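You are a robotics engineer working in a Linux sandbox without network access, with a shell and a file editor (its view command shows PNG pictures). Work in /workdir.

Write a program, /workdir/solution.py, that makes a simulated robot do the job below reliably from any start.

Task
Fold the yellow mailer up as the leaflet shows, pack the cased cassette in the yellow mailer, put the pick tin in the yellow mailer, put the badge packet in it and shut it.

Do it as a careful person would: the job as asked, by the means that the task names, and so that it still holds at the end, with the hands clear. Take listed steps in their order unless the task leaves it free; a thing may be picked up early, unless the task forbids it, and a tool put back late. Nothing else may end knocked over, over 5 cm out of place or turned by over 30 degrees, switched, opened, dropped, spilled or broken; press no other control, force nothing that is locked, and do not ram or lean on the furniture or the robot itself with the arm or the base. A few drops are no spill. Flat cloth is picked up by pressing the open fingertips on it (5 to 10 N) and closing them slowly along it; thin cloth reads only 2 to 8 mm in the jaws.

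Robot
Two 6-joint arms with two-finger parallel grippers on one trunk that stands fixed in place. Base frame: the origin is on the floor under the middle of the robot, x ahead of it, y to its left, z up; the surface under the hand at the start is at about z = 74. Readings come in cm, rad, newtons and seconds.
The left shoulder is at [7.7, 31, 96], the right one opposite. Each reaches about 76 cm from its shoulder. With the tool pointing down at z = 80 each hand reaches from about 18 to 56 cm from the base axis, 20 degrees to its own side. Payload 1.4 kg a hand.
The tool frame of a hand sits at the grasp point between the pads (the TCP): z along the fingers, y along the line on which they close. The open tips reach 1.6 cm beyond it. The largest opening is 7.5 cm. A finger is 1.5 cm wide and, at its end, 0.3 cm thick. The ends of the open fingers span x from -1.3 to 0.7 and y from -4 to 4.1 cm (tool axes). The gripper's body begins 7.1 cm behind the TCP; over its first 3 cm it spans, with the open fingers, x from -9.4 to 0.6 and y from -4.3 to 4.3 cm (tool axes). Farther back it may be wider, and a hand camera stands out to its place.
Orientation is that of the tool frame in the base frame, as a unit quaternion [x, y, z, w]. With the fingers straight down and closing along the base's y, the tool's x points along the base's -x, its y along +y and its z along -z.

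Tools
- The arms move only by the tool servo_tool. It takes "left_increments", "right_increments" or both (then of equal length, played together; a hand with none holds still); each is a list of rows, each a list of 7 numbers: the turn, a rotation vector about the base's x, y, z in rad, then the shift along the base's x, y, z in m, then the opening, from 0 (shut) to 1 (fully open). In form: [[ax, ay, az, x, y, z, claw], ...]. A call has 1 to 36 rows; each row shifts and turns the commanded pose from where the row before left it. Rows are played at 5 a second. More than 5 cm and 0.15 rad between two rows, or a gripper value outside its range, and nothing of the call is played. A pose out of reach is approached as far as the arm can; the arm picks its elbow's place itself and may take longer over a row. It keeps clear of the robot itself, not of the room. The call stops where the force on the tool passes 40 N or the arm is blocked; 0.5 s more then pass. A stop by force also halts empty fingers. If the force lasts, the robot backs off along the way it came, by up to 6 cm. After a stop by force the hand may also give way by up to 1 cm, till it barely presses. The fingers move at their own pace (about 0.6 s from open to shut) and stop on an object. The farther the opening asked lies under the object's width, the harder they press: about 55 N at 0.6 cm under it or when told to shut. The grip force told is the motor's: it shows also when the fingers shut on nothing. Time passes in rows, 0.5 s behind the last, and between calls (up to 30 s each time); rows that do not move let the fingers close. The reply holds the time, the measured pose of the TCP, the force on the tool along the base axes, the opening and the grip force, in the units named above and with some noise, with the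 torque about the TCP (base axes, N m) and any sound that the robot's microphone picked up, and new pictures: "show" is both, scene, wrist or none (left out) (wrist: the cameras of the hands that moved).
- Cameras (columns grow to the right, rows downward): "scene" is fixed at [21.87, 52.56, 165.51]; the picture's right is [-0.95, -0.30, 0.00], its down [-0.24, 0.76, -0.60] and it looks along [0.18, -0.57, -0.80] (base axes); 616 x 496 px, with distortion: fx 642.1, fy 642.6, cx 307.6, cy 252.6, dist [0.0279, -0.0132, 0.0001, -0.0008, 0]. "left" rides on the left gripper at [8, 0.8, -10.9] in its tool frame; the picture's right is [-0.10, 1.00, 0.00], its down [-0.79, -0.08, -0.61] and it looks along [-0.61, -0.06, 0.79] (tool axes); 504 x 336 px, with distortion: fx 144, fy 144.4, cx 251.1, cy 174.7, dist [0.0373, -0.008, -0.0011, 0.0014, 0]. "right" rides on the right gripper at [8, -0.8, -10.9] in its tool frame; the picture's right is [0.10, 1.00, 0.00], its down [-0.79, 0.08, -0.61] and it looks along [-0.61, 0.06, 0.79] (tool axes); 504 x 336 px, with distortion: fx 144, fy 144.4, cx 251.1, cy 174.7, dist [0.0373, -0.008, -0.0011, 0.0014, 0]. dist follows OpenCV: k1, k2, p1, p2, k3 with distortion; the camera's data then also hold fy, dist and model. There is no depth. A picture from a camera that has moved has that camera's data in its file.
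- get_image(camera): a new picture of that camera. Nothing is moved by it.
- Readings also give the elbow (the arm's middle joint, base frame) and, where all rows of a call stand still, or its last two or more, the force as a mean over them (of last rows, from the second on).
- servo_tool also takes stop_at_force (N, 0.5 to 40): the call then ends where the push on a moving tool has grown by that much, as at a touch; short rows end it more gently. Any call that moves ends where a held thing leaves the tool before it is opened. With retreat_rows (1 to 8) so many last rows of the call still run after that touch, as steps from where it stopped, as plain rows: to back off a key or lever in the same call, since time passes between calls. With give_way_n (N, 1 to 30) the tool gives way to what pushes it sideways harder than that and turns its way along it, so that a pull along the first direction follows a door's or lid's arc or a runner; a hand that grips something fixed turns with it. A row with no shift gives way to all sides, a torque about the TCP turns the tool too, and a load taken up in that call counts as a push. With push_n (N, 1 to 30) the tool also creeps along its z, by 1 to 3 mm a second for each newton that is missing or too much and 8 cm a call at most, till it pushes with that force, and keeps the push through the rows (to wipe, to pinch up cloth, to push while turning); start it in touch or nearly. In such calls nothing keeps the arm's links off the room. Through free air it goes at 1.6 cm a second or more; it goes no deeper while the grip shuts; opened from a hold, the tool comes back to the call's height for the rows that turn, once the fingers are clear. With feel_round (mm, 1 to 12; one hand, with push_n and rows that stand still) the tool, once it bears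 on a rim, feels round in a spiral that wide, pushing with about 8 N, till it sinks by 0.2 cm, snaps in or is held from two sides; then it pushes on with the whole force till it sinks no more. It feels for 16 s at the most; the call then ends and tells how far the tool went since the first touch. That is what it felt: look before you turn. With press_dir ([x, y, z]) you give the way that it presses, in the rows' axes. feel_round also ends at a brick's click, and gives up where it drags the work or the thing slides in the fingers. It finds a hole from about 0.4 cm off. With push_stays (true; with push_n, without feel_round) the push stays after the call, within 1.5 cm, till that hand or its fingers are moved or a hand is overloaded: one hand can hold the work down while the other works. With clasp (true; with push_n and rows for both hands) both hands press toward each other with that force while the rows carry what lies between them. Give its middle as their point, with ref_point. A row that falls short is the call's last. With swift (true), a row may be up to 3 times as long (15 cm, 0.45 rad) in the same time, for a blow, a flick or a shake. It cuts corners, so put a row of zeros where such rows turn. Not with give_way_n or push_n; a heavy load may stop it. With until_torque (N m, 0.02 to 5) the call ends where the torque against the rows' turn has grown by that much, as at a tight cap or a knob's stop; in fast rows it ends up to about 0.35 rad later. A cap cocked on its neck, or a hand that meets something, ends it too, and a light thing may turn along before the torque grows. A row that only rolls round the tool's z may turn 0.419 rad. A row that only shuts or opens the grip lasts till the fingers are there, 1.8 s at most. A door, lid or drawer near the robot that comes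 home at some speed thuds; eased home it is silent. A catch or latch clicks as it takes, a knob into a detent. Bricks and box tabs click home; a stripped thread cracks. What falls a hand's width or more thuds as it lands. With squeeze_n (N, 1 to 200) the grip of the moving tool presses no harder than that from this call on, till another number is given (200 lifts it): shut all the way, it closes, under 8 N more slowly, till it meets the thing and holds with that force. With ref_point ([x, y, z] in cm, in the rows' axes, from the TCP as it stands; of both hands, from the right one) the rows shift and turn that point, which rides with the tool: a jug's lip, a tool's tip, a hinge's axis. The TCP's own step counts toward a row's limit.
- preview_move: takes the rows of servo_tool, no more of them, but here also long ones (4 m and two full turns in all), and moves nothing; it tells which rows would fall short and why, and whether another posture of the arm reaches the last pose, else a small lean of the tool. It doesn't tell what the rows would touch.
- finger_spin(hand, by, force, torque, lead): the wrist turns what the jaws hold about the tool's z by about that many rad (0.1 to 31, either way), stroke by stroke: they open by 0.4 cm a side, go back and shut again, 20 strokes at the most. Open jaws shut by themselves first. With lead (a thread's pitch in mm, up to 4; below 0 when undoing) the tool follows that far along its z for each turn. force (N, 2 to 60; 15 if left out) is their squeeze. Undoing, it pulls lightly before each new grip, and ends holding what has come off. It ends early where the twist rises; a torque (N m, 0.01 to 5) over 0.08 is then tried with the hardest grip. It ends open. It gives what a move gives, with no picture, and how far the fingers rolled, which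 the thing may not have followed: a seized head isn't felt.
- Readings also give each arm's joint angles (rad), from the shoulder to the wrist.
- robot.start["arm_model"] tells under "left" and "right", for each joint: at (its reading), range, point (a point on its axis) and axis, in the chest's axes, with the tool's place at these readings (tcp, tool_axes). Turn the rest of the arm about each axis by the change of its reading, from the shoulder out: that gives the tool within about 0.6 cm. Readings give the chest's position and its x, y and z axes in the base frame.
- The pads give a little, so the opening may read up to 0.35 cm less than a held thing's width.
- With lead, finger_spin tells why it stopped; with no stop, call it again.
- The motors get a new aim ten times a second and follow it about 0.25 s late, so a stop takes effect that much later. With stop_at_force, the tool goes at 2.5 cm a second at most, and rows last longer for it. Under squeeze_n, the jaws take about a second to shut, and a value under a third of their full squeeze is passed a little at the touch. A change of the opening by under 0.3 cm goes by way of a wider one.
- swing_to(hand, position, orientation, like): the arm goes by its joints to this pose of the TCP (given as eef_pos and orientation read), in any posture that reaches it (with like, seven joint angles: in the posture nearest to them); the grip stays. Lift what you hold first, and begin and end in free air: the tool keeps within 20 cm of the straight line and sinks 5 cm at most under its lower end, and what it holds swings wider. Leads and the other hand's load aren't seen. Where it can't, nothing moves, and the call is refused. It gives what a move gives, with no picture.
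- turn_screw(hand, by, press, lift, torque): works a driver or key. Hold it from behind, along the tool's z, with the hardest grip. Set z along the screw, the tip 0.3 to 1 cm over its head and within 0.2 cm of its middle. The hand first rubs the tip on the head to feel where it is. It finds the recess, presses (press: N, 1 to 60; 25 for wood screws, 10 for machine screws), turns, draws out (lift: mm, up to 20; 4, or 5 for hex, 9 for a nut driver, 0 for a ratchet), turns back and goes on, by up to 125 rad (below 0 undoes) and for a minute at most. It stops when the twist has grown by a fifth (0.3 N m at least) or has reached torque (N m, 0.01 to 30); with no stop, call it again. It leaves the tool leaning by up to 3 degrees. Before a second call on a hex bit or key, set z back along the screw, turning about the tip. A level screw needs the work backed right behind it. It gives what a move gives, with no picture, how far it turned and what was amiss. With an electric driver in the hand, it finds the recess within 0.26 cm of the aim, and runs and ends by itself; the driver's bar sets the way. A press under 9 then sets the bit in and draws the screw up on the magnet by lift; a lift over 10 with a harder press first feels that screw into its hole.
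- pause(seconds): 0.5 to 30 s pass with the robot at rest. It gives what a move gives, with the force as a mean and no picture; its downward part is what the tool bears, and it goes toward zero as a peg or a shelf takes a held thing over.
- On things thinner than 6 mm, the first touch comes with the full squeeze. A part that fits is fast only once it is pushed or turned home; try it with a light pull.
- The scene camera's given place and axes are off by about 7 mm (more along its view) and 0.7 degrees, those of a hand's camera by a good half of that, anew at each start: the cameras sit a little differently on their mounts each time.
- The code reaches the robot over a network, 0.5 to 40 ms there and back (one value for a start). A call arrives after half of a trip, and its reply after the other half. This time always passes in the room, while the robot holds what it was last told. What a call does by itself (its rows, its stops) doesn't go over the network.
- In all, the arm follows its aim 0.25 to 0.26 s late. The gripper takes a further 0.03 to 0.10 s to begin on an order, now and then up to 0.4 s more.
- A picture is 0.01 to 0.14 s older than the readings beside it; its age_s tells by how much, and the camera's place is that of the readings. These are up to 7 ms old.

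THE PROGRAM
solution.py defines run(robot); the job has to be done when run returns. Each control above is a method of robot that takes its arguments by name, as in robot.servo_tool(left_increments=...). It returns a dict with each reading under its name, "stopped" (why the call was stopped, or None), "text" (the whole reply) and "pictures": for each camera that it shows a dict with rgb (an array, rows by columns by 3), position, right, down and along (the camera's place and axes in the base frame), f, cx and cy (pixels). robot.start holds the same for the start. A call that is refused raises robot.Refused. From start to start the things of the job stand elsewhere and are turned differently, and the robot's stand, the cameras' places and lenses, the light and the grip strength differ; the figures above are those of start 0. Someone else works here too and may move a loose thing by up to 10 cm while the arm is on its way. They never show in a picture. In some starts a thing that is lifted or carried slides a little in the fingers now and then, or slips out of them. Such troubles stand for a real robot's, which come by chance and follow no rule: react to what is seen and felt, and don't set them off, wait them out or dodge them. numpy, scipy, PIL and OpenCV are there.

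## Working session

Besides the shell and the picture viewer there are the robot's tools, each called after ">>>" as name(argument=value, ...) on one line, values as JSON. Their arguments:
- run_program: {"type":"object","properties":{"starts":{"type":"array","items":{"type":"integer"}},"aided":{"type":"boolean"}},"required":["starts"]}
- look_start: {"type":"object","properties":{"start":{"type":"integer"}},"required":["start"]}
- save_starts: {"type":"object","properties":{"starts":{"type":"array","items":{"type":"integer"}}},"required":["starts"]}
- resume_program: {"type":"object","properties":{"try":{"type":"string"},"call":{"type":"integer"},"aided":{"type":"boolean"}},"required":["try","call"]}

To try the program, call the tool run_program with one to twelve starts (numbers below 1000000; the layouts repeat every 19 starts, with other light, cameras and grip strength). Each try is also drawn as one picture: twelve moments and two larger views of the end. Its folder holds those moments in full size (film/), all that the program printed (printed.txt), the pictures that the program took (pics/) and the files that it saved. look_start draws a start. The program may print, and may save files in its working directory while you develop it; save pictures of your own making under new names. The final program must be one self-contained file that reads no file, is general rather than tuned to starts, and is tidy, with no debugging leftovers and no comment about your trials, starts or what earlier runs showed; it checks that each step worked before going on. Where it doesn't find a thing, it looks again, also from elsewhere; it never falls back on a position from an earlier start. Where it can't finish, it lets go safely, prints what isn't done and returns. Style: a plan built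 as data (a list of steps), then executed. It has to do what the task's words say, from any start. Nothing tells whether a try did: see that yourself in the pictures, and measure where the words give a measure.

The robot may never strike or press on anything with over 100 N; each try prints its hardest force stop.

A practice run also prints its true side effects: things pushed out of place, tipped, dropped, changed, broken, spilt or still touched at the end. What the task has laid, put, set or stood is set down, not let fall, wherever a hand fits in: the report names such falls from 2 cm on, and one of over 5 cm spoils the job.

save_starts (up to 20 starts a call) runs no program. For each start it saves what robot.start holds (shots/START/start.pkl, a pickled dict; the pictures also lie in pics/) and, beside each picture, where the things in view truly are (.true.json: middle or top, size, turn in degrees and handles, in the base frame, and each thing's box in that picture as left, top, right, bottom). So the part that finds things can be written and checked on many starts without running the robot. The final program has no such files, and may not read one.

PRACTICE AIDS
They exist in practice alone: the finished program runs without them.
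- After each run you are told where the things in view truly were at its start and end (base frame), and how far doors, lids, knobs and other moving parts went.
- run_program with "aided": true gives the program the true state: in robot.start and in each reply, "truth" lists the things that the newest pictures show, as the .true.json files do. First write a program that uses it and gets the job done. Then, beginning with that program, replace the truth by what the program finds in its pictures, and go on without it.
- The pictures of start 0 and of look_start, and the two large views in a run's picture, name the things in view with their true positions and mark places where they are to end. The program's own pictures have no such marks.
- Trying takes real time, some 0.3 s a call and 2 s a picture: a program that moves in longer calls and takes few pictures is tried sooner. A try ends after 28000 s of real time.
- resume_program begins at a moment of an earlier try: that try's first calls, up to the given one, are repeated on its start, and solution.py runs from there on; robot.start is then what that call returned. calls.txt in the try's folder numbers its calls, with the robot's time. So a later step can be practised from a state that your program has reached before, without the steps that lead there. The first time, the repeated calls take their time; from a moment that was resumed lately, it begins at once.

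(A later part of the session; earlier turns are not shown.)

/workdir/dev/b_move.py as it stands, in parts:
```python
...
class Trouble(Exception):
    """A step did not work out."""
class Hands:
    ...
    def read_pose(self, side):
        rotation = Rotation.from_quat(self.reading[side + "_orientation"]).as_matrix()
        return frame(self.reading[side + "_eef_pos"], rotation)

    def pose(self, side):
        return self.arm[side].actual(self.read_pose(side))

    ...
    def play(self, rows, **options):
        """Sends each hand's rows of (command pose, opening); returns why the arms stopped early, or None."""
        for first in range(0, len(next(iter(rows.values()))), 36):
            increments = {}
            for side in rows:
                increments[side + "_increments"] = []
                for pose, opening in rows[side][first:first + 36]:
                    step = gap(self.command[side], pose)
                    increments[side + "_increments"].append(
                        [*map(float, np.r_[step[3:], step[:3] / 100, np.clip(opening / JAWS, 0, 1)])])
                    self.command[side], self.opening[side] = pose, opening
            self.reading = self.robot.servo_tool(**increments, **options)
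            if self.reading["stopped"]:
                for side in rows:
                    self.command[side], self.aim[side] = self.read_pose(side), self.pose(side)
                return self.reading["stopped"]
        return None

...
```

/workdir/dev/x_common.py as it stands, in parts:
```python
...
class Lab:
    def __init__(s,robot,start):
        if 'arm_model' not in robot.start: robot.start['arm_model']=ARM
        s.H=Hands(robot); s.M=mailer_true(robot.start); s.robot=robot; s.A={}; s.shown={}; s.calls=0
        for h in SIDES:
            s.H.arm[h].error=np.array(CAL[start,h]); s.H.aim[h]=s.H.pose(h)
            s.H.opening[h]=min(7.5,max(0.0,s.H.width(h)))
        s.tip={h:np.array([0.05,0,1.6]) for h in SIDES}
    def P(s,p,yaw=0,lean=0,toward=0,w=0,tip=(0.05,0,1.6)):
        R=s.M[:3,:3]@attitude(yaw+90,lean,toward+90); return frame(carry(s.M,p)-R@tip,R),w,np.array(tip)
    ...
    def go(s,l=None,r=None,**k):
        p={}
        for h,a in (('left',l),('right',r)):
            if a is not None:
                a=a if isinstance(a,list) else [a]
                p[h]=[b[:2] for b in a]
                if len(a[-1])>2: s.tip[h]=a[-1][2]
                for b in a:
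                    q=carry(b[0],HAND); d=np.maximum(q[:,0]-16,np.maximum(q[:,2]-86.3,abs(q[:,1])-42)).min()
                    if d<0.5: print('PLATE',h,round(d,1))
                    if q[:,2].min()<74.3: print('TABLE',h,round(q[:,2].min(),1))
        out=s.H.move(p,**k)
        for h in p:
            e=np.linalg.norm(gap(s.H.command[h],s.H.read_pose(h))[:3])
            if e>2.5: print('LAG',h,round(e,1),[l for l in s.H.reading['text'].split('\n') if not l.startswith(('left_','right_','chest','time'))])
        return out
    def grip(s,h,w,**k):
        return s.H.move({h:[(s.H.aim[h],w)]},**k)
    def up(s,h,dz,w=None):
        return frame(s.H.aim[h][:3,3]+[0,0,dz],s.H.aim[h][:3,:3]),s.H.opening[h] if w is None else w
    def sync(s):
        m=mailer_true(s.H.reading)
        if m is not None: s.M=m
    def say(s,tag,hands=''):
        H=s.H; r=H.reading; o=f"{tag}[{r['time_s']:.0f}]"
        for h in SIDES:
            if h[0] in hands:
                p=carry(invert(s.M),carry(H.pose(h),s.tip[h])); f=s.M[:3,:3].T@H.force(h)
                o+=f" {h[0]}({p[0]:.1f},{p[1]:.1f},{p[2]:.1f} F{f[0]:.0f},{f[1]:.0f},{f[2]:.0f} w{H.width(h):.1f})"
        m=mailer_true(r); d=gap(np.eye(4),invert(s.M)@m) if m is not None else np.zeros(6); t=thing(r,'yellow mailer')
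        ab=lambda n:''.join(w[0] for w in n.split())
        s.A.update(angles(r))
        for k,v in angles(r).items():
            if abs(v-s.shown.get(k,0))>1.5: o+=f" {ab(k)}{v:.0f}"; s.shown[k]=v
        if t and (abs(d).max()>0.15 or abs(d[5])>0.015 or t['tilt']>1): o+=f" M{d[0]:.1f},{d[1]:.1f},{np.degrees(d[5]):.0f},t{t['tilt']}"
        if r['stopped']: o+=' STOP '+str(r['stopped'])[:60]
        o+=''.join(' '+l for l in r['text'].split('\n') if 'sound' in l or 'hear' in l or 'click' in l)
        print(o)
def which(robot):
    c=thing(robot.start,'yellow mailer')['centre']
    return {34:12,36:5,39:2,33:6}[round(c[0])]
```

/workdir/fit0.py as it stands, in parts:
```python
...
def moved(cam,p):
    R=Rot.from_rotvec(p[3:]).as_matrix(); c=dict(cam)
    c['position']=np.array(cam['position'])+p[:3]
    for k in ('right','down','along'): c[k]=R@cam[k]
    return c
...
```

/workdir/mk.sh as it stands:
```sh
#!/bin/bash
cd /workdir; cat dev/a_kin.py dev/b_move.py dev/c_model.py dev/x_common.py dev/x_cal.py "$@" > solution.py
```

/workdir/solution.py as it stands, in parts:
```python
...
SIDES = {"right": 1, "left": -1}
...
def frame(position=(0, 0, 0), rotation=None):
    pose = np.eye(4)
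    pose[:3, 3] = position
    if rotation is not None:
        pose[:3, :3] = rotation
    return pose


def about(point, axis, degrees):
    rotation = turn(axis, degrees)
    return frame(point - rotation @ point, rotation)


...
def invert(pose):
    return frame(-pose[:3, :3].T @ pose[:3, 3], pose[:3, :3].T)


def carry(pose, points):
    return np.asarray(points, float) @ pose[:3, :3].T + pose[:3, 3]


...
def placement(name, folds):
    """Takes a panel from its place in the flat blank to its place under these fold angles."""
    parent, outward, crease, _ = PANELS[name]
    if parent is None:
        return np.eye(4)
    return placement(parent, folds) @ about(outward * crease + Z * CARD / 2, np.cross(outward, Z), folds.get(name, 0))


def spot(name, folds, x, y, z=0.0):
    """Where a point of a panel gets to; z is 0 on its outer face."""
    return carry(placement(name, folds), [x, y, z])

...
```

>>> run_program(starts=[2,5], aided=true)

```text
start 2: the program ran to its end; ended at 65 s after 36 calls; force stops 0; side effects: mailer is still touched; picture: runs/018_start2/film.png
truly, at the start (base frame, cm): yellow mailer middle [39.2, -10.0, 74.1], turned -94.0 degrees; cased cassette middle [56.4, -41.2, 77.4], turned 9.0 degrees; yellow mailer inside top [39.6, -10.0, 74.3], turned -94.0 degrees; pick tin middle [47.0, 20.6, 74.8], turned 130.0 degrees; badge packet middle [68.9, 9.6, 74.8], turned -46.0 degrees; red plug middle [34.4, 37.1, 74.6], turned 0.0 degrees; yellow plug middle [37.4, 36.8, 74.6], turned 0.0 degrees; yellow mailer right front ear middle [28.9, -20.9, 74.1], turned to -0.0 degrees (shut 90.0, open 0.0); yellow mailer front wall middle [29.7, -9.3, 74.1], turned to -0.0 degrees (shut 90.0, open 0.0); blue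 plug middle [40.4, 32.7, 74.6], turned 0.0 degrees; yellow mailer right outer wall middle [38.2, -23.0, 74.1], turned to -0.0 degrees (shut 90.0, open 0.0); yellow mailer right wall top middle [37.9, -27.0, 74.1], turned to 0.0 degrees (shut 90.0, open 0.0); purple plug middle [43.4, 31.1, 74.6], turned 0.0 degrees; yellow mailer right inner wall middle [37.6, -30.9, 74.1], turned to 0.0 degrees (shut 90.0, open 0.0); yellow mailer left front ear middle [30.7, 2.3, 74.1], turned to -0.0 degrees (shut 90.0, open 0.0); yellow mailer right back ear middle [47.7, -22.3, 74.1], turned to 0.0 degrees (shut 90.0, open 0.0)
truly, at the end (base frame, cm): yellow mailer middle [36.3, -10.3, 74.1], turned -94.0 degrees; cased cassette middle [56.7, -41.0, 77.4], turned 10.0 degrees; yellow mailer inside top [36.7, -10.3, 74.3], turned -94.0 degrees; pick tin middle [47.0, 20.6, 74.8], turned 130.0 degrees; badge packet middle [68.9, 9.6, 74.8], turned -46.0 degrees; yellow mailer back wall middle [45.9, -11.0, 74.2], turned to 0.0 degrees (shut 90.0, open 0.0); yellow mailer right back ear middle [45.0, -19.9, 76.8], turned to 90.2 degrees (shut 90.0, open 0.0); yellow mailer left front ear middle [27.8, 2.0, 74.7], turned to 12.7 degrees (shut 90.0, open 0.0); yellow mailer right outer wall middle [35.3, -23.2, 74.2], turned to 0.0 degrees (shut 90.0, open 0.0); yellow mailer front wall middle [26.8, -9.6, 74.2], turned to 0.0 degrees (shut 90.0, open 0.0); yellow mailer left outer wall middle [37.3, 2.7, 74.2], turned to 0.0 degrees (shut 90.0, open 0.0); yellow mailer right wall top middle [35.0, -27.2, 74.2], turned to 0.1 degrees (shut 90.0, open 0.0); yellow mailer right front ear middle [26.1, -21.2, 74.2], turned to -0.0 degrees (shut 90.0, open 0.0); yellow mailer left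 wall top middle [37.6, 6.7, 74.2], turned to -0.0 degrees (shut 90.0, open 0.0); yellow mailer left back ear middle [46.6, 0.4, 75.1], turned to 22.1 degrees (shut 90.0, open 0.0); yellow mailer right inner wall middle [34.8, -31.1, 74.2], turned to 0.1 degrees (shut 90.0, open 0.0)
truly, parts that move: yellow mailer right front ear turns from 90 (shut) to 0 (open) degrees: -0 at the start, -0 to -0 on the way, -0 at the end; yellow mailer front wall turns from 90 (shut) to 0 (open) degrees: -0 at the start, -0 to 3.3 on the way, 0 at the end; yellow mailer right outer wall turns from 90 (shut) to 0 (open) degrees: -0 at the start, -0 to -0 on the way, 0 at the end; yellow mailer right wall top turns from 90 (shut) to 0 (open) degrees: 0 at the start, 0 to 0.1 on the way, 0.1 at the end; yellow mailer right inner wall turns from 90 (shut) to 0 (open) degrees: 0 at the start, 0 to 0.1 on the way, 0.1 at the end; yellow mailer left front ear turns from 90 (shut) to 0 (open) degrees: -0 at the start, -0 to 33.1 on the way, 12.7 at the end; yellow mailer right back ear turns from 90 (shut) to 0 (open) degrees: 0 at the start, 0 to 172 on the way, 90.2 at the end; yellow mailer left back ear turns from 90 (shut) to 0 (open) degrees: 0 at the start, 0 to 25.4 on the way, 22.1 at the end
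[5] r(15.7,10.0,0.4 F-2,-4,3 w3.7) l(-15.6,9.4,0.1 F-1,-3,3 w3.7)
push[7] r(14.5,10.3,0.3 F8,3,2 w3.7) l(-13.8,9.7,0.2 F-3,-0,2 w3.7) M0.3,0.0,0,t0
LAG left 2.6 ["left joints allow a turn about the tool's z of: [2.618, -1.571]", "right joints allow a turn about the tool's z of: [2.269, -1.92]"]
60[9] r(12.9,10.1,3.5 F6,3,2 w3.7) l(-13.6,10.0,2.7 F-6,11,-1 w3.7) lbe25 rbe37 M-0.3,0.1,-2,t0
150[11] r(5.6,9.7,3.1 F1,1,4 w3.7) l(-5.8,9.4,2.6 F-3,-6,2 w3.7) rbe142 lbe23 M-0.2,-0.1,-2,t0
186[12] r(4.9,9.7,1.0 F-0,-3,2 w3.7) l(-5.2,9.4,0.4 F-1,-2,1 w3.7) rbe172 M-0.2,-0.1,-2,t0
free[15] r(14.0,5.1,13.8 F0,2,-1 w3.7) l(-14.1,4.7,13.5 F2,11,-0 w3.7) rbe91 M-0.7,-0.1,-2,t0
hold[18] l(-4.1,-1.5,0.2 F-2,-2,6 w7.5)
pinch[24] r(8.9,10.2,4.3 F0,-0,0 w0.2) rbe89
bw30[26] r(9.6,8.4,5.4 F1,3,-4 w0.2) l(-3.9,-1.6,0.4 F-1,-2,8 w7.5) fw2 bw4 M0.4,-0.7,-4,t2
bw60[28] r(10.1,6.5,6.2 F0,9,-6 w0.3) l(-3.7,-1.8,0.5 F0,-3,7 w7.5) bw11 M0.6,-1.2,-7,t3
LAG right 2.7 ["right joints allow a turn about the tool's z of: [1.571, -0.175]"]
bw95[29] r(9.9,3.9,5.2 F1,4,2 w0.4) l(-4.0,-2.0,0.3 F-1,-2,5 w7.5) rbe91 bw14 M0.0,-3.3,-9,t0
rel[32] r(9.2,5.4,11.4 F1,0,-4 w2.5) bw0 M0.0,-3.2,-9,t0
hold[38] r(4.4,2.7,0.4 F3,-4,14 w7.5)
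down[41] l(-15.7,-10.3,-0.1 F0,-2,3 w3.7)
push[42] l(-14.0,-9.9,-0.0 F-10,2,4 w3.7) M0.1,0.0,1,t0
lift[44] l(-13.4,-10.4,0.7 F-6,5,-4 w3.7) lfe9 fw0 M0.3,0.2,3,t0
in[45] l(-10.0,-11.7,-0.5 F-4,0,-0 w3.7) lfe6 M1.2,0.7,11,t0
35[46] l(-9.5,-11.4,2.1 F-1,-1,-3 w3.7) lfe33 M1.2,0.7,11,t0
out[49] l(-15.2,-10.0,8.8 F-1,0,-1 w3.7) lfe13 M1.2,0.7,11,t0
PLATE left -0.6
LAG left 2.8 ["left hand out of reach, approached as far as the arm can: row 16 (row 16: the arm would meet the robot's body; short by 2.4 cm and 0.0 rad)", "left joints allow a turn about the tool's z of: [0.0, -0.698]"]
front[53] l(-4.6,-14.5,2.8 F-1,-1,3 w0.0) M1.2,0.7,11,t0
LAG left 2.7 ["left joints allow a turn about the tool's z of: [0.0, -0.873]"]
touch[54] l(-4.6,-12.8,2.6 F-1,-1,1 w0.0) M1.2,0.7,11,t0
50[57] l(-4.8,-10.6,7.3 F-1,-1,-2 w0.0) M1.2,0.7,11,t0
LAG left 2.7 ["left joints allow a turn about the tool's z of: [1.047, -2.967]"]
90[58] l(-4.7,-6.2,9.1 F-2,-2,1 w0.0) M1.2,0.7,11,t0
LAG left 2.6 ["left joints allow a turn about the tool's z of: [1.047, -3.142]"]
150[61] l(-4.8,-1.4,5.7 F-1,-4,1 w0.0) M1.2,0.7,11,t0
LAG left 2.9 ["left joints allow a turn about the tool's z of: [1.047, -0.175]"]
187[62] l(-4.6,-0.3,2.4 F-0,0,1 w0.0) M1.2,0.7,11,t0
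back[65] l(-4.7,-8.3,7.9 F2,4,-0 w0.0) M1.2,0.7,11,t0

start 5: the program ran to its end; ended at 63 s after 36 calls; force stops 0; side effects: mailer is still touched; picture: runs/018_start5/film.png
truly, at the start (base frame, cm): yellow mailer middle [36.1, -8.6, 74.1], turned -93.0 degrees; cased cassette middle [34.6, -37.5, 77.4], turned -16.0 degrees; yellow mailer inside top [36.5, -8.6, 74.3], turned -93.0 degrees; pick tin middle [32.4, 27.2, 74.8], turned 105.0 degrees; badge packet middle [51.2, 19.6, 74.8], turned -42.0 degrees; yellow mailer left inner wall middle [37.1, 12.3, 74.1], turned to 0.0 degrees (shut 90.0, open 0.0); yellow mailer left wall top middle [36.9, 8.4, 74.1], turned to 0.0 degrees (shut 90.0, open 0.0); yellow mailer left front ear middle [27.2, 3.5, 74.1], turned to -0.0 degrees (shut 90.0, open 0.0); yellow mailer left outer wall middle [36.7, 4.4, 74.1], turned to -0.0 degrees (shut 90.0, open 0.0); yellow mailer right front ear middle [26.1, -19.8, 74.1], turned to -0.0 degrees (shut 90.0, open 0.0); yellow mailer front wall middle [26.6, -8.2, 74.1], turned to -0.0 degrees (shut 90.0, open 0.0); yellow mailer right outer wall middle [35.5, -21.6, 74.1], turned to -0.0 degrees (shut 90.0, open 0.0); yellow mailer left back ear middle [46.1, 2.6, 74.1], turned to 0.0 degrees (shut 90.0, open 0.0); yellow mailer right wall top middle [35.3, -25.6, 74.1], turned to 0.0 degrees (shut 90.0, open 0.0); yellow mailer right inner wall middle [35.1, -29.5, 74.1], turned to 0.0 degrees (shut 90.0, open 0.0); yellow mailer right back ear middle [44.9, -20.7, 74.1], turned to 0.0 degrees (shut 90.0, open 0.0)
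truly, at the end (base frame, cm): yellow mailer middle [34.7, -10.0, 74.1], turned -88.0 degrees; cased cassette middle [34.6, -37.5, 77.4], turned -16.0 degrees; yellow mailer inside top [35.1, -10.0, 74.3], turned -88.0 degrees; badge packet middle [51.2, 19.6, 74.8], turned -42.0 degrees; yellow mailer back wall middle [44.3, -9.7, 74.2], turned to 0.5 degrees (shut 90.0, open 0.0); yellow mailer right back ear middle [44.4, -18.7, 76.8], turned to 89.6 degrees (shut 90.0, open 0.0); yellow mailer right outer wall middle [35.1, -23.0, 74.2], turned to 0.1 degrees (shut 90.0, open 0.0); yellow mailer front wall middle [25.2, -10.3, 74.2], turned to 0.0 degrees (shut 90.0, open 0.0); yellow mailer right front ear middle [25.6, -21.9, 74.2], turned to 0.0 degrees (shut 90.0, open 0.0); yellow mailer right wall top middle [35.2, -27.0, 74.2], turned to -0.1 degrees (shut 90.0, open 0.0); yellow mailer left front ear middle [24.9, 1.3, 74.2], turned to -0.0 degrees (shut 90.0, open 0.0); yellow mailer left outer wall middle [34.3, 3.0, 74.2], turned to 0.0 degrees (shut 90.0, open 0.0); yellow mailer left back ear middle [43.7, 1.7, 75.3], turned to 25.4 degrees (shut 90.0, open 0.0); yellow mailer right inner wall middle [35.3, -30.9, 74.2], turned to -0.1 degrees (shut 90.0, open 0.0); yellow mailer left wall top middle [34.2, 7.0, 74.2], turned to -0.0 degrees (shut 90.0, open 0.0); yellow mailer lid middle [53.6, -9.4, 74.2], turned to -0.6 degrees (shut 90.0, open 0.0)
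truly, parts that move: yellow mailer left inner wall turns from 90 (shut) to 0 (open) degrees: 0 at the start, 0 to 0 on the way, -0 at the end; yellow mailer left wall top turns from 90 (shut) to 0 (open) degrees: 0 at the start, 0 to 0 on the way, -0 at the end; yellow mailer left front ear turns from 90 (shut) to 0 (open) degrees: -0 at the start, -0 to 6.1 on the way, -0 at the end; yellow mailer left outer wall turns from 90 (shut) to 0 (open) degrees: -0 at the start, -0 to 1.3 on the way, 0 at the end; yellow mailer right front ear turns from 90 (shut) to 0 (open) degrees: -0 at the start, -0 to -0 on the way, 0 at the end; yellow mailer front wall turns from 90 (shut) to 0 (open) degrees: -0 at the start, -0 to 3.1 on the way, 0 at the end; yellow mailer right outer wall turns from 90 (shut) to 0 (open) degrees: -0 at the start, -0 to 0.1 on the way, 0.1 at the end; yellow mailer left back ear turns from 90 (shut) to 0 (open) degrees: 0 at the start, 0 to 33.8 on the way, 25.4 at the end
.2,2.9 F-6,6,-0 w3.7) lbe30 rbe38 M-0.2,0.3,-1,t0
150[10] r(5.5,9.8,3.1 F1,-2,1 w3.7) l(-5.6,9.4,2.5 F-1,-3,2 w3.7) rbe139 lbe34 M-0.2,0.3,-1,t0
186[11] r(4.8,9.7,0.9 F0,-2,3 w3.7) l(-5.0,9.5,0.4 F-1,-1,1 w3.7) rbe172 lbe25 M-0.2,0.3,-1,t0
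free[14] r(13.9,5.0,13.9 F2,1,-3 w3.7) l(-14.0,4.9,13.6 F-0,2,-1 w3.7) rbe90 M-0.7,0.3,0,t0
hold[17] l(-4.1,-1.5,0.4 F-1,-1,7 w7.5)
pinch[22] r(8.9,10.1,4.1 F-0,-0,1 w0.3)
bw30[24] r(9.4,8.5,5.4 F1,5,-5 w0.2) l(-4.0,-1.6,0.5 F-1,-3,9 w7.5) fw2 bw6 M0.3,-0.5,-3,t2
bw60[26] r(10.1,6.3,6.2 F-0,7,-4 w0.3) l(-3.7,-1.7,0.6 F-1,-3,9 w7.5) bw13 M0.7,-1.2,-7,t3
LAG right 2.8 ["right joints allow a turn about the tool's z of: [1.571, 0.0]"]
bw95[28] r(10.2,3.9,5.2 F2,3,3 w0.5) l(-3.9,-2.0,0.4 F0,-2,6 w7.5) rbe92 bw16 M0.3,-2.8,-11,t0
rel[31] r(9.3,5.5,11.6 F2,-1,-3 w2.5) rbe90 bw1 M0.2,-2.5,-10,t0
hold[36] r(4.3,2.6,0.2 F4,-3,12 w7.5)
down[39] l(-15.6,-10.4,0.0 F-1,-2,6 w3.8)
push[41] l(-13.7,-10.0,0.0 F-11,0,6 w3.8) M0.3,0.2,2,t0
lift[42] l(-13.3,-10.4,0.5 F-6,1,-1 w3.8) lfe6 fw0 M0.5,0.2,3,t0
in[44] l(-9.9,-11.8,0.0 F-6,-0,5 w3.8) lfe2 M1.8,1.2,14,t0
35[45] l(-9.2,-10.9,2.5 F1,-1,-3 w3.8) M1.8,1.2,15,t0
out[48] l(-15.0,-10.2,8.8 F-1,-3,-1 w3.8) M1.8,1.2,15,t0
PLATE left -2.7
LAG left 6.2 ["left hand out of reach, approached as far as the arm can: row 14 (row 14: the arm would meet the robot's body; short by 1.3 cm and 0.0 rad)", "left joints allow a turn about the tool's z of: [0.0, -2.793]"]
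front[51] l(-4.3,-14.6,6.1 F-1,0,1 w0.0) M1.8,1.2,15,t0
PLATE left -1.2
LAG left 6.0 ["left joints allow a turn about the tool's z of: [0.175, -2.793]"]
touch[52] l(-4.5,-13.0,6.0 F-1,-0,-0 w0.0) M1.8,1.2,15,t0
PLATE left -1.0
PLATE left 0.1
LAG left 5.7 ["left joints allow a turn about the tool's z of: [1.222, -2.967]"]
50[55] l(-4.6,-10.8,10.8 F-0,0,-1 w0.0) M1.8,1.2,15,t0
LAG left 6.0 ["left joints allow a turn about the tool's z of: [1.222, -2.967]"]
90[56] l(-4.5,-6.5,12.3 F-4,-4,-2 w0.0) M1.8,1.2,15,t0
LAG left 7.2 ['left hand out of reach, approached as far as the arm can: row 7 (row 7: the arm would meet the other arm; short by 0.7 cm and 0.0 rad)', "left joints allow a turn about the tool's z of: [1.047, 0.0]"]
150[58] l(-4.6,-2.5,10.2 F-1,-2,0 w0.0) M1.8,1.2,15,t0
LAG left 7.4 ["left joints allow a turn about the tool's z of: [1.047, -0.349]"]
187[60] l(-4.4,-1.3,6.9 F-0,-0,0 w0.0) M1.8,1.2,15,t0
LAG left 7.0 ["left joints allow a turn about the tool's z of: [1.222, -2.967]"]
back[62] l(-4.5,-9.3,12.3 F2,2,-0 w0.0) M1.8,1.2,15,t0
```

```bash
cd /workdir; python3 - <<'E'
s=open('dev/b_move.py').read()
s=s.replace('''            if self.reading["stopped"]:
                for side in rows:
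                    self.command[side], self.aim[side] = self.read_pose(side), self.pose(side)
                return self.reading["stopped"]
''','''            short = [line for line in self.reading["text"].splitlines() if "out of reach" in line]
            if self.reading["stopped"] or short:
                for side in rows:
                    self.command[side], self.aim[side] = self.read_pose(side), self.pose(side)
                if short:
                    raise Trouble(short[0])
                return self.reading["stopped"]
''')
open('dev/b_move.py','w').write(s)
s=open('dev/x_common.py').read()
s=s.replace("""print('LAG',h,round(e,1),[l for l in s.H.reading['text'].split('\\n') if not l.startswith(('left_','right_','chest','time'))])""","print('LAG',h,round(e,1))")
s=s.replace("""    def say(s,tag,hands=''):""","""    def moved(s,T,g,w=None):
        return s.M@T@invert(s.M)@g[0],g[1] if w is None else w,g[2]
    def hold(s,h,x,y,lean=0,toward=0,w=7.5,yaw=0,deep=1.6,first=9):
        s.go(**{h[0]:[s.P((x,y,first),yaw,lean,toward,w),s.P((x,y,1),yaw,lean,toward,w)]})
        s.go(**{h[0]:s.P((x,y,0.3-deep),yaw,lean,toward,w)},step=0.7); s.say('hold',h[0])
    def say(s,tag,hands=''):""")
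s=s.replace("""o=f"{tag}[{r['time_s']:.0f}]\"""","""o=f"{tag}[{s.calls}]\"""")
s=s.replace("""        s.tip={h:""","""        old=robot.servo_tool
        def counted(**k): s.calls+=1; return old(**k)
        class R: servo_tool=staticmethod(counted)
        s.H.robot=R
        s.tip={h:""")
open('dev/x_common.py','w').write(s)
E
cat > dev/x11.py <<'E'
def back_ears(L):
    go=L.go; S=L.say
    both=lambda f,**k: go(f(-1),f(1),**k)
    arc=lambda s,A,x=13:[L.side(s,*spot('right back ear',{'right back ear':a},x,9.5,0)) for a in A]
    both(lambda s:[L.side(s,17,9.5,12,40),L.side(s,15.8,9.5,2)])
    for k in range(2):
        both(lambda s:[L.side(s,15.6,9.5,-0.4)],step=1)
        both(lambda s:[L.side(s,12.8,9.5,-0.3)],step=0.5); S('push','lr')
        both(lambda s:arc(s,range(10,51,10)),step=1); S('50','lr')
        if k==0: both(lambda s:[L.side(s,15.5,9.5,3.5),L.side(s,15.8,9.5,1.5)],step=1.5); S('off')
    both(lambda s:arc(s,[*range(65,171,15),180,190]),step=1.2); S('190','lr')
    both(lambda s:[L.side(s,6,9.5,4),L.side(s,8,9.5,8),L.side(s,14,5,14,30)],step=2); S('free')
def walls(L):
    go=L.go; S=L.say; P=L.P
    g=P((9,10.1,4),0,0,0,3,(0,0,0.9))
    go(P((-7,-7.6,10),-90,15,-90,0),P((9,10.1,10),0,0,0,3,(0,0,0.9))); go(r=g,step=1.5); L.grip('right',0); S('pinch','r')
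    L.hold('left',-7,-7.6,15,-90,0,-90,1.3,5)
    F=lambda a:L.moved(about(np.array([0,-5.9,0.15]),X,a),g,0)
    go(r=[F(a) for a in range(8,57,8)],step=1.5,show='scene'); S('tip','lr')
    go(r=[F(a) for a in range(48,-1,-8)],step=2); S('down','r')
    go(l=L.up('left',10))
    B=lambda a,dy=0:L.moved(frame((0,dy,0))@placement('back wall',{'back wall':a}),g,0)
    go(r=[B(a) for a in range(10,61,10)],step=1.5,show='scene'); S('bw','r')
    go(r=[B(a) for a in (50,40,28)],step=1.5); L.grip('right',3); go(r=L.up('right',8)); S('rel','r')
def front(L):
    go=L.go; S=L.say; P=L.P
    L.hold('right',16.5,3.5,deep=2.0,first=13); L.sync()
    a0=L.A['front wall']
    def N(a,push=0,dz=0):
        if a<90: p=spot('front wall',{'front wall':a},-1.5-1.5,-13.15+push,0)+[0,-0.15,dz-1.2]
        else: p=spot('front wall',{'front wall':a},-3,-11.8,0)
        return P(p,-90,15,-90,0,(0.05,0.3,1.6))
    go(l=[N(a0,-1.5,7),N(a0,-1.2)],step=3); S('front','l')
    go(l=[N(a0,0.5)],step=0.5); S('touch','l')
    go(l=[N(a,0.5) for a in np.linspace(a0,55,5)[1:]],step=1); S('55','l')
    go(l=[N(a,0.2) for a in (67,80,92,105)],step=1); S('105','l')
    go(l=[N(a) for a in (120,135,150)],step=1); S('150','l')
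    go(l=[N(a) for a in (165,175,187)],step=1,show='both'); S('187','l')
    go(l=[N(a) for a in (160,135,110,90)]+[N(80,-0.5,0),N(80,-0.5,5)],step=1.5); S('back','l')
def front_ear(L,h):
    go=L.go; S=L.say; P=L.P; sg=SIDES[h]; fw=L.A['front wall']; n=h+' front ear'
    def G(a,w,dz=0):
        p=spot(n,{'front wall':fw,n:a},sg*13.2,-10.4,0.15)+[0,0,dz]
        return {h[0]:[P(p,-sg*min(65,90-a),0,0,w,(0.05,0,1.6))]}
    go(**G(0,4,6)); go(**G(0,4),step=1.5); L.grip(h,0.5); S('fork',h[0])
    for A in (range(15,91,15),range(105,171,13)):
        go(**{h[0]:[G(a,0.5)[h[0]][0] for a in A]},step=1); S('ear',h[0])
    go(**G(170,0.5,4),step=1.5,show='both'); S('out',h[0])
def run(robot):
    n=which(robot); L=Lab(robot,n); go=L.go; S=L.say; P=L.P
    back_ears(L); L.sync()
    walls(L); L.sync()
    front(L); L.sync()
    front_ear(L,'left')
    go(P((-16.5,3.5,13),w=7.5),L.up('right',13)); L.hold('left',-16.5,3.5,deep=2.0,first=13); L.sync()
    front_ear(L,'right')
    go(L.up('left',15),P((16.5,3.5,15),w=7.5),show='both'); S('end')
E
./mk.sh dev/x11.py; python3 -m py_compile solution.py
```

```text
(no output)
```

>>> run_program(starts=[2], aided=true)

```text
start 2: the program ran to its end; ended at 95 s after 47 calls; force stops 0; side effects: none; picture: runs/019_start2/film.png
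truly, at the start (base frame, cm): yellow mailer middle [39.2, -10.0, 74.1], turned -94.0 degrees; cased cassette middle [56.4, -41.2, 77.4], turned 9.0 degrees; yellow mailer inside top [39.6, -10.0, 74.3], turned -94.0 degrees; pick tin middle [47.0, 20.6, 74.8], turned 130.0 degrees; badge packet middle [68.9, 9.6, 74.8], turned -46.0 degrees; red plug middle [34.4, 37.1, 74.6], turned 0.0 degrees; yellow plug middle [37.4, 36.8, 74.6], turned 0.0 degrees; yellow mailer right front ear middle [28.9, -20.9, 74.1], turned to -0.0 degrees (shut 90.0, open 0.0); yellow mailer front wall middle [29.7, -9.3, 74.1], turned to -0.0 degrees (shut 90.0, open 0.0); blue plug middle [40.4, 32.7, 74.6], turned 0.0 degrees; yellow mailer right outer wall middle [38.2, -23.0, 74.1], turned to -0.0 degrees (shut 90.0, open 0.0); yellow mailer right wall top middle [37.9, -27.0, 74.1], turned to 0.0 degrees (shut 90.0, open 0.0); purple plug middle [43.4, 31.1, 74.6], turned 0.0 degrees; yellow mailer right inner wall middle [37.6, -30.9, 74.1], turned to 0.0 degrees (shut 90.0, open 0.0); yellow mailer left front ear middle [30.7, 2.3, 74.1], turned to -0.0 degrees (shut 90.0, open 0.0); yellow mailer right back ear middle [47.7, -22.3, 74.1], turned to 0.0 degrees (shut 90.0, open 0.0)
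truly, at the end (base frame, cm): yellow mailer middle [37.0, -6.1, 74.2], turned -95.0 degrees; cased cassette middle [57.0, -40.0, 77.4], turned 16.0 degrees; yellow mailer inside top [37.4, -6.1, 74.3], turned -95.0 degrees; pick tin middle [47.1, 20.7, 74.8], turned 129.0 degrees; badge packet middle [68.9, 9.6, 74.8], turned -46.0 degrees; yellow mailer left wall top middle [38.5, 10.9, 74.2], turned to 0.2 degrees (shut 90.0, open 0.0); yellow mailer left outer wall middle [38.1, 6.9, 74.2], turned to -0.5 degrees (shut 90.0, open 0.0); yellow mailer left inner wall middle [38.8, 14.8, 74.2], turned to 0.2 degrees (shut 90.0, open 0.0); yellow mailer left back ear middle [47.4, 4.7, 74.2], turned to 0.9 degrees (shut 90.0, open 0.0); yellow mailer right wall top middle [35.5, -23.0, 74.2], turned to -0.1 degrees (shut 90.0, open 0.0); yellow mailer right outer wall middle [35.8, -19.0, 74.2], turned to -0.1 degrees (shut 90.0, open 0.0); yellow mailer right inner wall middle [35.2, -26.9, 74.2], turned to 0.2 degrees (shut 90.0, open 0.0); yellow mailer right back ear middle [45.3, -18.4, 74.6], turned to 8.7 degrees (shut 90.0, open 0.0); yellow mailer left front ear middle [28.6, 6.4, 74.2], turned to 0.8 degrees (shut 90.0, open 0.0); yellow mailer right front ear middle [26.6, -16.8, 74.1], turned to -0.7 degrees (shut 90.0, open 0.0); yellow mailer left lid wing middle [56.8, 3.2, 74.2], turned to 1.0 degrees (shut 90.0, open 0.0)
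truly, parts that move: yellow mailer right front ear turns from 90 (shut) to 0 (open) degrees: -0 at the start, -1.6 to -0 on the way, -0.7 at the end; yellow mailer front wall turns from 90 (shut) to 0 (open) degrees: -0 at the start, -2.3 to -0 on the way, -1.6 at the end; yellow mailer right outer wall turns from 90 (shut) to 0 (open) degrees: -0 at the start, -0.1 to -0 on the way, -0.1 at the end; yellow mailer right wall top turns from 90 (shut) to 0 (open) degrees: 0 at the start, -0.1 to 0.3 on the way, -0.1 at the end; yellow mailer right inner wall turns from 90 (shut) to 0 (open) degrees: 0 at the start, 0 to 0.4 on the way, 0.2 at the end; yellow mailer left front ear turns from 90 (shut) to 0 (open) degrees: -0 at the start, -0 to 0.9 on the way, 0.8 at the end; yellow mailer right back ear turns from 90 (shut) to 0 (open) degrees: 0 at the start, 0 to 26.6 on the way, 8.7 at the end; yellow mailer left back ear turns from 90 (shut) to 0 (open) degrees: 0 at the start, 0 to 15.9 on the way, 0.9 at the end
push[3] r(14.5,10.2,0.3 F8,3,2 w3.7) l(-13.7,9.7,0.2 F-4,-2,2 w3.7) M0.3,0.0,-1,t0
LAG left 2.6
50[4] r(13.4,10.1,2.7 F3,-6,3 w3.7) l(-13.9,9.9,1.8 F-6,-0,-1 w3.7) lbe16 rbe27 M-0.3,0.2,-1,t0
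off[5] rbe7 lbe0 M-0.4,0.1,-1,t0
push[7] r(13.8,10.1,0.3 F6,2,2 w3.7) l(-13.2,9.6,0.3 F-1,-2,1 w3.7) rbe11 M0.7,0.0,-2,t0
50[8] r(11.8,9.4,2.7 F2,3,-2 w3.7) l(-11.9,9.3,2.7 F-0,2,-2 w3.7) rbe14 low2 M-1.1,-0.6,-2,t4
190[9] r(5.2,9.8,0.2 F0,-2,2 w3.7) l(-5.2,9.5,0.3 F-3,-8,4 w3.7) rbe12 low0 M-6.9,-1.7,4,t0
free[10] rbe9 M-3.8,-2.5,-1,t0
pinch[13] r(9.1,10.1,4.2 F1,-2,0 w0.0)
hold[15] l(-7.1,-7.7,0.2 F-2,-2,6 w0.0)
tip[16] r(9.1,-0.2,15.5 F-1,2,-1 w0.0) l(-7.0,-7.7,0.2 F-2,-0,6 w0.0)
down[17] r(8.9,10.3,4.1 F2,-7,1 w0.0)
bw[19] r(8.9,4.8,5.8 F0,1,2 w0.0)
rel[22] r(9.1,7.6,13.4 F-0,1,-2 w3.0)
hold[24] r(16.6,3.6,0.3 F1,-5,14 w7.5)
front[25] l(-3.1,-14.7,-0.8 F1,-1,2 w0.0)
touch[26] l(-3.2,-13.0,-1.0 F-4,-3,2 w0.0)
55[27] l(-3.4,-10.3,4.2 F-2,-3,-1 w0.0)
105[28] l(-3.1,-4.5,6.2 F-1,-0,-1 w0.0)
150[29] l(-3.2,-1.0,3.5 F-5,-7,1 w0.0)
187[30] l(-3.0,-0.0,0.3 F-0,1,2 w0.0)
back[31] l(-3.2,-7.6,11.3 F-3,-3,-2 w0.0)
fork[34] l(-13.2,-10.3,0.5 F-1,-0,1 w0.6)
ear[35] l(-9.1,-10.3,4.6 F-4,-6,0 w0.6)
ear[36] l(-4.8,-10.3,1.4 F-1,-0,1 w0.6)
out[37] l(-5.0,-10.4,4.8 F-1,1,-1 w0.6)
hold[40] l(-16.5,3.6,0.2 F-1,-2,6 w7.5)
fork[43] r(13.0,-9.9,0.4 F0,-0,2 w0.6) fw-2
ear[44] r(9.0,-10.1,4.4 F2,-1,-2 w0.6)
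ear[45] r(4.8,-10.2,1.0 F-2,2,-1 w0.6)
out[46] r(5.0,-10.2,4.5 F1,-1,-2 w0.6)
end[47]
```

```bash
cd /workdir; d=$(ls -d runs/* | tail -1); echo $d; head -c 1500 $d/printed.txt
```

```text
runs/019_start2
push[3] r(14.5,10.2,0.3 F8,3,2 w3.7) l(-13.7,9.7,0.2 F-4,-2,2 w3.7) M0.3,0.0,-1,t0
LAG left 2.6
50[4] r(13.4,10.1,2.7 F3,-6,3 w3.7) l(-13.9,9.9,1.8 F-6,-0,-1 w3.7) lbe16 rbe27 M-0.3,0.2,-1,t0
off[5] rbe7 lbe0 M-0.4,0.1,-1,t0
push[7] r(13.8,10.1,0.3 F6,2,2 w3.7) l(-13.2,9.6,0.3 F-1,-2,1 w3.7) rbe11 M0.7,0.0,-2,t0
50[8] r(11.8,9.4,2.7 F2,3,-2 w3.7) l(-11.9,9.3,2.7 F-0,2,-2 w3.7) rbe14 low2 M-1.1,-0.6,-2,t4
190[9] r(5.2,9.8,0.2 F0,-2,2 w3.7) l(-5.2,9.5,0.3 F-3,-8,4 w3.7) rbe12 low0 M-6.9,-1.7,4,t0
free[10] rbe9 M-3.8,-2.5,-1,t0
pinch[13] r(9.1,10.1,4.2 F1,-2,0 w0.0)
hold[15] l(-7.1,-7.7,0.2 F-2,-2,6 w0.0)
tip[16] r(9.1,-0.2,15.5 F-1,2,-1 w0.0) l(-7.0,-7.7,0.2 F-2,-0,6 w0.0)
down[17] r(8.9,10.3,4.1 F2,-7,1 w0.0)
bw[19] r(8.9,4.8,5.8 F0,1,2 w0.0)
rel[22] r(9.1,7.6,13.4 F-0,1,-2 w3.0)
hold[24] r(16.6,3.6,0.3 F1,-5,14 w7.5)
front[25] l(-3.1,-14.7,-0.8 F1,-1,2 w0.0)
touch[26] l(-3.2,-13.0,-1.0 F-4,-3,2 w0.0)
55[27] l(-3.4,-10.3,4.2 F-2,-3,-1 w0.0)
105[28] l(-3.1,-4.5,6.2 F-1,-0,-1 w0.0)
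150[29] l(-3.2,-1.0,3.5 F-5,-7,1 w0.0)
187[30] l(-3.0,-0.0,0.3 F-0,1,2 w0.0)
back[31] l(-3.2,-7.6,11.3 F-3,-3,-2 w0.0)
fork[34] l(-13.2,-10.3,0.5 F-1,-0,1 w0.6)
ear[35] l(-9.1,-10.3,4.6 F-4,-6,0 w0.6)
ear[36] l(-4.8,-10.3,1.4 F-1,-0,1 w0.6)
out[37] l(-5.0,-10.4,4.8 F-1,1,-1 w0.6)
hold[40] l(-16.5,3.6,0.2 F-1,-2,6 w7.5)
fork[43] r(13.0,-9.9,0.4 F0,-0,2 w0.6) fw-2
ear[44] r(9.0,-10.1,4.4 F2,-1,-2 w0.6)
ear[45] r(4.8,-10.2,1.0 F-2,2,-1 w0.6)
out[46] r(5.0,-10.2,4.5 F1,-1,-2 w0.6)
end[47]
```

```bash
cd /workdir; python3 - <<'E'
s=open('dev/x11.py').read()
new='''def back_ear(L,h):
    go=L.go; S=L.say; sg=SIDES[h]; o='left' if sg>0 else 'right'; n=h+' back ear'
    mv=lambda pts,**k: go(**{h[0]:[L.side(sg,p[0],9.5,*p[1:]) for p in pts]},**k)
    mv([(17,12,40)]); L.hold(o,-sg*3.5,9.5,w=4,deep=1.8,first=11); mv([(15.8,2)])
    for k in range(4):
        mv([(15.6,-0.4)],step=1); mv([(12.8,-0.3)],step=0.5); S('push',h[0])
        if k and abs(L.at(h)[0])<13.4: break
        mv([(12.9,1.5),(12.6,3.2),(12,4.8)],step=0.6); S('up',h[0])
        mv([(15,4.5),(15.8,1.5)],step=1.5); S('off')
    mv([spot('right back ear',{'right back ear':a},13,9.5,0)[::2] for a in [*range(10,171,16),180,190]],step=1.2); S('190',h[0])
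    mv([(6,4),(8,8),(14,14,30)],step=2); go(**{o[0]:L.up(o,10)}); S('free')
    assert L.A[n]>80
def back_ears(L):
    back_ear(L,'left'); L.sync(); back_ear(L,'right')
'''
s=new+s[s.index('def walls(L)'):]
s=s.replace("    a0=L.A['front wall']\n","    a0=L.A['front wall']; assert a0>10\n")
s=s.replace("fw=L.A['front wall']; n=","fw=L.A['front wall']; assert fw>70; n=")
open('dev/x11.py','w').write(s)
s=open('dev/x_common.py').read()
s=s.replace("    def sync(s):","    def at(s,h): return carry(invert(s.M),carry(s.H.pose(h),s.tip[h]))\n    def sync(s):")
open('dev/x_common.py','w').write(s)
E
./mk.sh dev/x11.py; python3 -m py_compile solution.py
```

```text
(no output)
```

>>> run_program(starts=[2], aided=true)

```text
start 2: the program crashed; ended at 34 s after 19 calls; force stops 0; side effects: mailer back is still touched; mailer left back ear is still touched; picture: runs/020_start2/film.png
truly, at the start (base frame, cm): yellow mailer middle [39.2, -10.0, 74.1], turned -94.0 degrees; cased cassette middle [56.4, -41.2, 77.4], turned 9.0 degrees; yellow mailer inside top [39.6, -10.0, 74.3], turned -94.0 degrees; pick tin middle [47.0, 20.6, 74.8], turned 130.0 degrees; badge packet middle [68.9, 9.6, 74.8], turned -46.0 degrees; red plug middle [34.4, 37.1, 74.6], turned 0.0 degrees; yellow plug middle [37.4, 36.8, 74.6], turned 0.0 degrees; yellow mailer right front ear middle [28.9, -20.9, 74.1], turned to -0.0 degrees (shut 90.0, open 0.0); yellow mailer front wall middle [29.7, -9.3, 74.1], turned to -0.0 degrees (shut 90.0, open 0.0); blue plug middle [40.4, 32.7, 74.6], turned 0.0 degrees; yellow mailer right outer wall middle [38.2, -23.0, 74.1], turned to -0.0 degrees (shut 90.0, open 0.0); yellow mailer right wall top middle [37.9, -27.0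, 74.1], turned to 0.0 degrees (shut 90.0, open 0.0); purple plug middle [43.4, 31.1, 74.6], turned 0.0 degrees; yellow mailer right inner wall middle [37.6, -30.9, 74.1], turned to 0.0 degrees (shut 90.0, open 0.0); yellow mailer left front ear middle [30.7, 2.3, 74.1], turned to -0.0 degrees (shut 90.0, open 0.0); yellow mailer right back ear middle [47.7, -22.3, 74.1], turned to 0.0 degrees (shut 90.0, open 0.0)
truly, at the end (base frame, cm): yellow mailer middle [39.2, -10.1, 74.2], turned -95.0 degrees; cased cassette middle [56.4, -41.2, 77.4], turned 9.0 degrees; yellow mailer inside top [39.6, -10.1, 74.3], turned -95.0 degrees; pick tin middle [47.0, 20.6, 74.8], turned 130.0 degrees; badge packet middle [68.9, 9.6, 74.8], turned -46.0 degrees; yellow mailer left back ear middle [49.1, -4.5, 74.5], turned to 171.9 degrees (shut 90.0, open 0.0); yellow mailer back wall middle [48.8, -10.9, 74.1], turned to -0.0 degrees (shut 90.0, open 0.0); yellow mailer right back ear middle [47.7, -22.4, 74.2], turned to 0.0 degrees (shut 90.0, open 0.0); yellow mailer lid middle [58.1, -11.6, 74.1], turned to 0.0 degrees (shut 90.0, open 0.0); yellow mailer left lid wing middle [59.0, -0.7, 74.2], turned to 0.0 degrees (shut 90.0, open 0.0); yellow mailer right lid wing middle [57.2, -22.5, 74.2], turned to 0.0 degrees (shut 90.0, open 0.0); yellow mailer left outer wall middle [40.3, 2.9, 74.2], turned to 0.0 degrees (shut 90.0, open 0.0); yellow mailer right outer wall middle [38.2, -23.1, 74.2], turned to 0.0 degrees (shut 90.0, open 0.0); yellow mailer left wall top middle [40.6, 6.8, 74.2], turned to -0.0 degrees (shut 90.0, open 0.0); yellow mailer right wall top middle [37.9, -27.0, 74.2], turned to -0.0 degrees (shut 90.0, open 0.0); yellow mailer left inner wall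 middle [40.9, 10.8, 74.2], turned to -0.0 degrees (shut 90.0, open 0.0)
truly, parts that move: yellow mailer right front ear turns from 90 (shut) to 0 (open) degrees: -0 at the start, -0 to -0 on the way, -0 at the end; yellow mailer front wall turns from 90 (shut) to 0 (open) degrees: -0 at the start, -0 to -0 on the way, -0 at the end; yellow mailer right outer wall turns from 90 (shut) to 0 (open) degrees: -0 at the start, -0 to -0 on the way, 0 at the end; yellow mailer right wall top turns from 90 (shut) to 0 (open) degrees: 0 at the start, 0 to 0 on the way, -0 at the end; yellow mailer right inner wall turns from 90 (shut) to 0 (open) degrees: 0 at the start, 0 to 0 on the way, 0 at the end; yellow mailer left front ear turns from 90 (shut) to 0 (open) degrees: -0 at the start, -0 to -0 on the way, -0 at the end; yellow mailer right back ear turns from 90 (shut) to 0 (open) degrees: 0 at the start, 0 to 0 on the way, 0 at the end; yellow mailer left back ear turns from 90 (shut) to 0 (open) degrees: 0 at the start, 0 to 171.9 on the way, 171.9 at the end
hold[3] r(3.3,9.8,0.4 F-3,8,4 w4.0)
push[6] l(-14.0,9.6,0.2 F-5,3,1 w3.7)
up[7] l(-12.1,9.4,4.3 F-1,2,0 w3.7)
off[8]
push[10] l(-14.0,9.6,0.1 F-5,-2,1 w3.7) M0.1,0.0,-1,t0
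up[11] l(-12.2,9.4,4.4 F1,4,-1 w3.7) M0.1,0.0,-1,t0
off[12] M0.1,0.0,-1,t0
push[14] l(-14.0,9.6,0.1 F-4,-5,3 w3.7) M0.1,0.0,-1,t0
up[15] l(-12.4,9.4,4.1 F-0,1,-1 w3.7) lbe3 M0.1,0.0,-1,t0
off[16] M0.1,0.0,-1,t0
push[18] l(-13.1,9.4,0.1 F-1,-10,3 w3.7) lbe9 M0.1,0.0,-1,t0
190[19] l(-5.1,9.6,0.8 F-2,-3,2 w3.7) lbe172 M0.1,0.0,-1,t0
Traceback (most recent call last):
  File "solution.py", line 417, in run
    back_ears(L); L.sync()
    ~~~~~~~~~^^^
  File "solution.py", line 378, in back_ears
    back_ear(L,'left'); L.sync(); back_ear(L,'right')
    ~~~~~~~~^^^^^^^^^^
  File "solution.py", line 375, in back_ear
    mv([(6,4),(8,8),(14,14,30)],step=2); go(**{o[0]:L.up(o,10)}); S('free')
    ~~^^^^^^^^^^^^^^^^^^^^^^^^^^^^^^^^^
  File "solution.py", line 367, in <lambda>
    mv=lambda pts,**k: go(**{h[0]:[L.side(sg,p[0],9.5,*p[1:]) for p in pts]},**k)
                       ~~^^^^^^^^^^^^^^^^^^^^^^^^^^^^^^^^^^^^^^^^^^^^^^^^^^^^^^^^
  File "solution.py", line 328, in go
    out=s.H.move(p,**k)
  File "solution.py", line 236, in move
    raise Trouble(f"the {side} hand cannot reach {pose[:3, 3].round()} {self.arm[side].solve(pose)}")
<run_path>.Trouble: the left hand cannot reach [50.  1. 89.] (array([0.37, 1.31, 0.24, 1.43, 0.96, 0.37]), np.float64(-0.1179368847732074))
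```

```bash
cd /workdir; d=$(ls -d runs/* | tail -1); echo $d; head -c -1400 $d/printed.txt
```

```text
runs/020_start2
hold[3] r(3.3,9.8,0.4 F-3,8,4 w4.0)
push[6] l(-14.0,9.6,0.2 F-5,3,1 w3.7)
up[7] l(-12.1,9.4,4.3 F-1,2,0 w3.7)
off[8]
push[10] l(-14.0,9.6,0.1 F-5,-2,1 w3.7) M0.1,0.0,-1,t0
up[11] l(-12.2,9.4,4.4 F1,4,-1 w3.7) M0.1,0.0,-1,t0
off[12] M0.1,0.0,-1,t0
push[14] l(-14.0,9.6,0.1 F
```

```bash
cd /workdir; python3 - <<'E'
s=open('dev/x11.py').read()
new='''def back_ear(L,h):
    go=L.go; S=L.say; sg=SIDES[h]; o='left' if sg>0 else 'right'; n=h+' back ear'
    mv=lambda pts,**k: go(**{h[0]:[L.side(sg,p[0],9.5,p[1],p[2] if len(p)>2 else 67) for p in pts]},**k)
    go(**{h[0]:L.side(sg,17,5,12,40)}); L.hold(o,-sg*3.5,9.5,10,w=4,deep=2.2,first=11); mv([(15.8,2)])
    for k in range(5):
        mv([(15.6,-0.4)],step=1); mv([(12.8,-0.3)],step=0.5); S('push',h[0])
        if k and abs(L.at(h)[0])<13.5: break
        mv([(11.8,-0.2),(11.8,1.2),(11.8,3),(11.7,4.8)],step=0.5); S('up',h[0])
        mv([(15,4.5),(15.8,1.5)],step=1.5); S('off')
    mv([(*spot('right back ear',{'right back ear':a},13,9.5,0)[::2],max(55,67-a/10)) for a in [*range(10,171,16),180,190]],step=1.2); S('190',h[0])
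    mv([(6,4,55),(8,8,55)],step=2); go(**{h[0]:L.side(sg,14,3,14,30),o[0]:L.up(o,10)}); S('free')
    assert L.A[n]>80
def back_ears(L):
    back_ear(L,'left'); L.sync(); back_ear(L,'right')
'''
s=new+s[s.index('def walls(L)'):]
s=s.replace("go(r=[B(a) for a in (50,40,28)],step=1.5)","go(r=[B(a,2.5) for a in (50,40,28)],step=1.5)")
open('dev/x11.py','w').write(s)
E
./mk.sh dev/x11.py; python3 -m py_compile solution.py
cat > last.sh <<'E'
#!/bin/bash
# the part of the newest printed.txt that the reply cuts off
cd /workdir; d=$(ls -d runs/* | tail -1); echo $d; head -c -1450 $d/printed.txt
E
chmod +x last.sh
```

```text
(no output)
```

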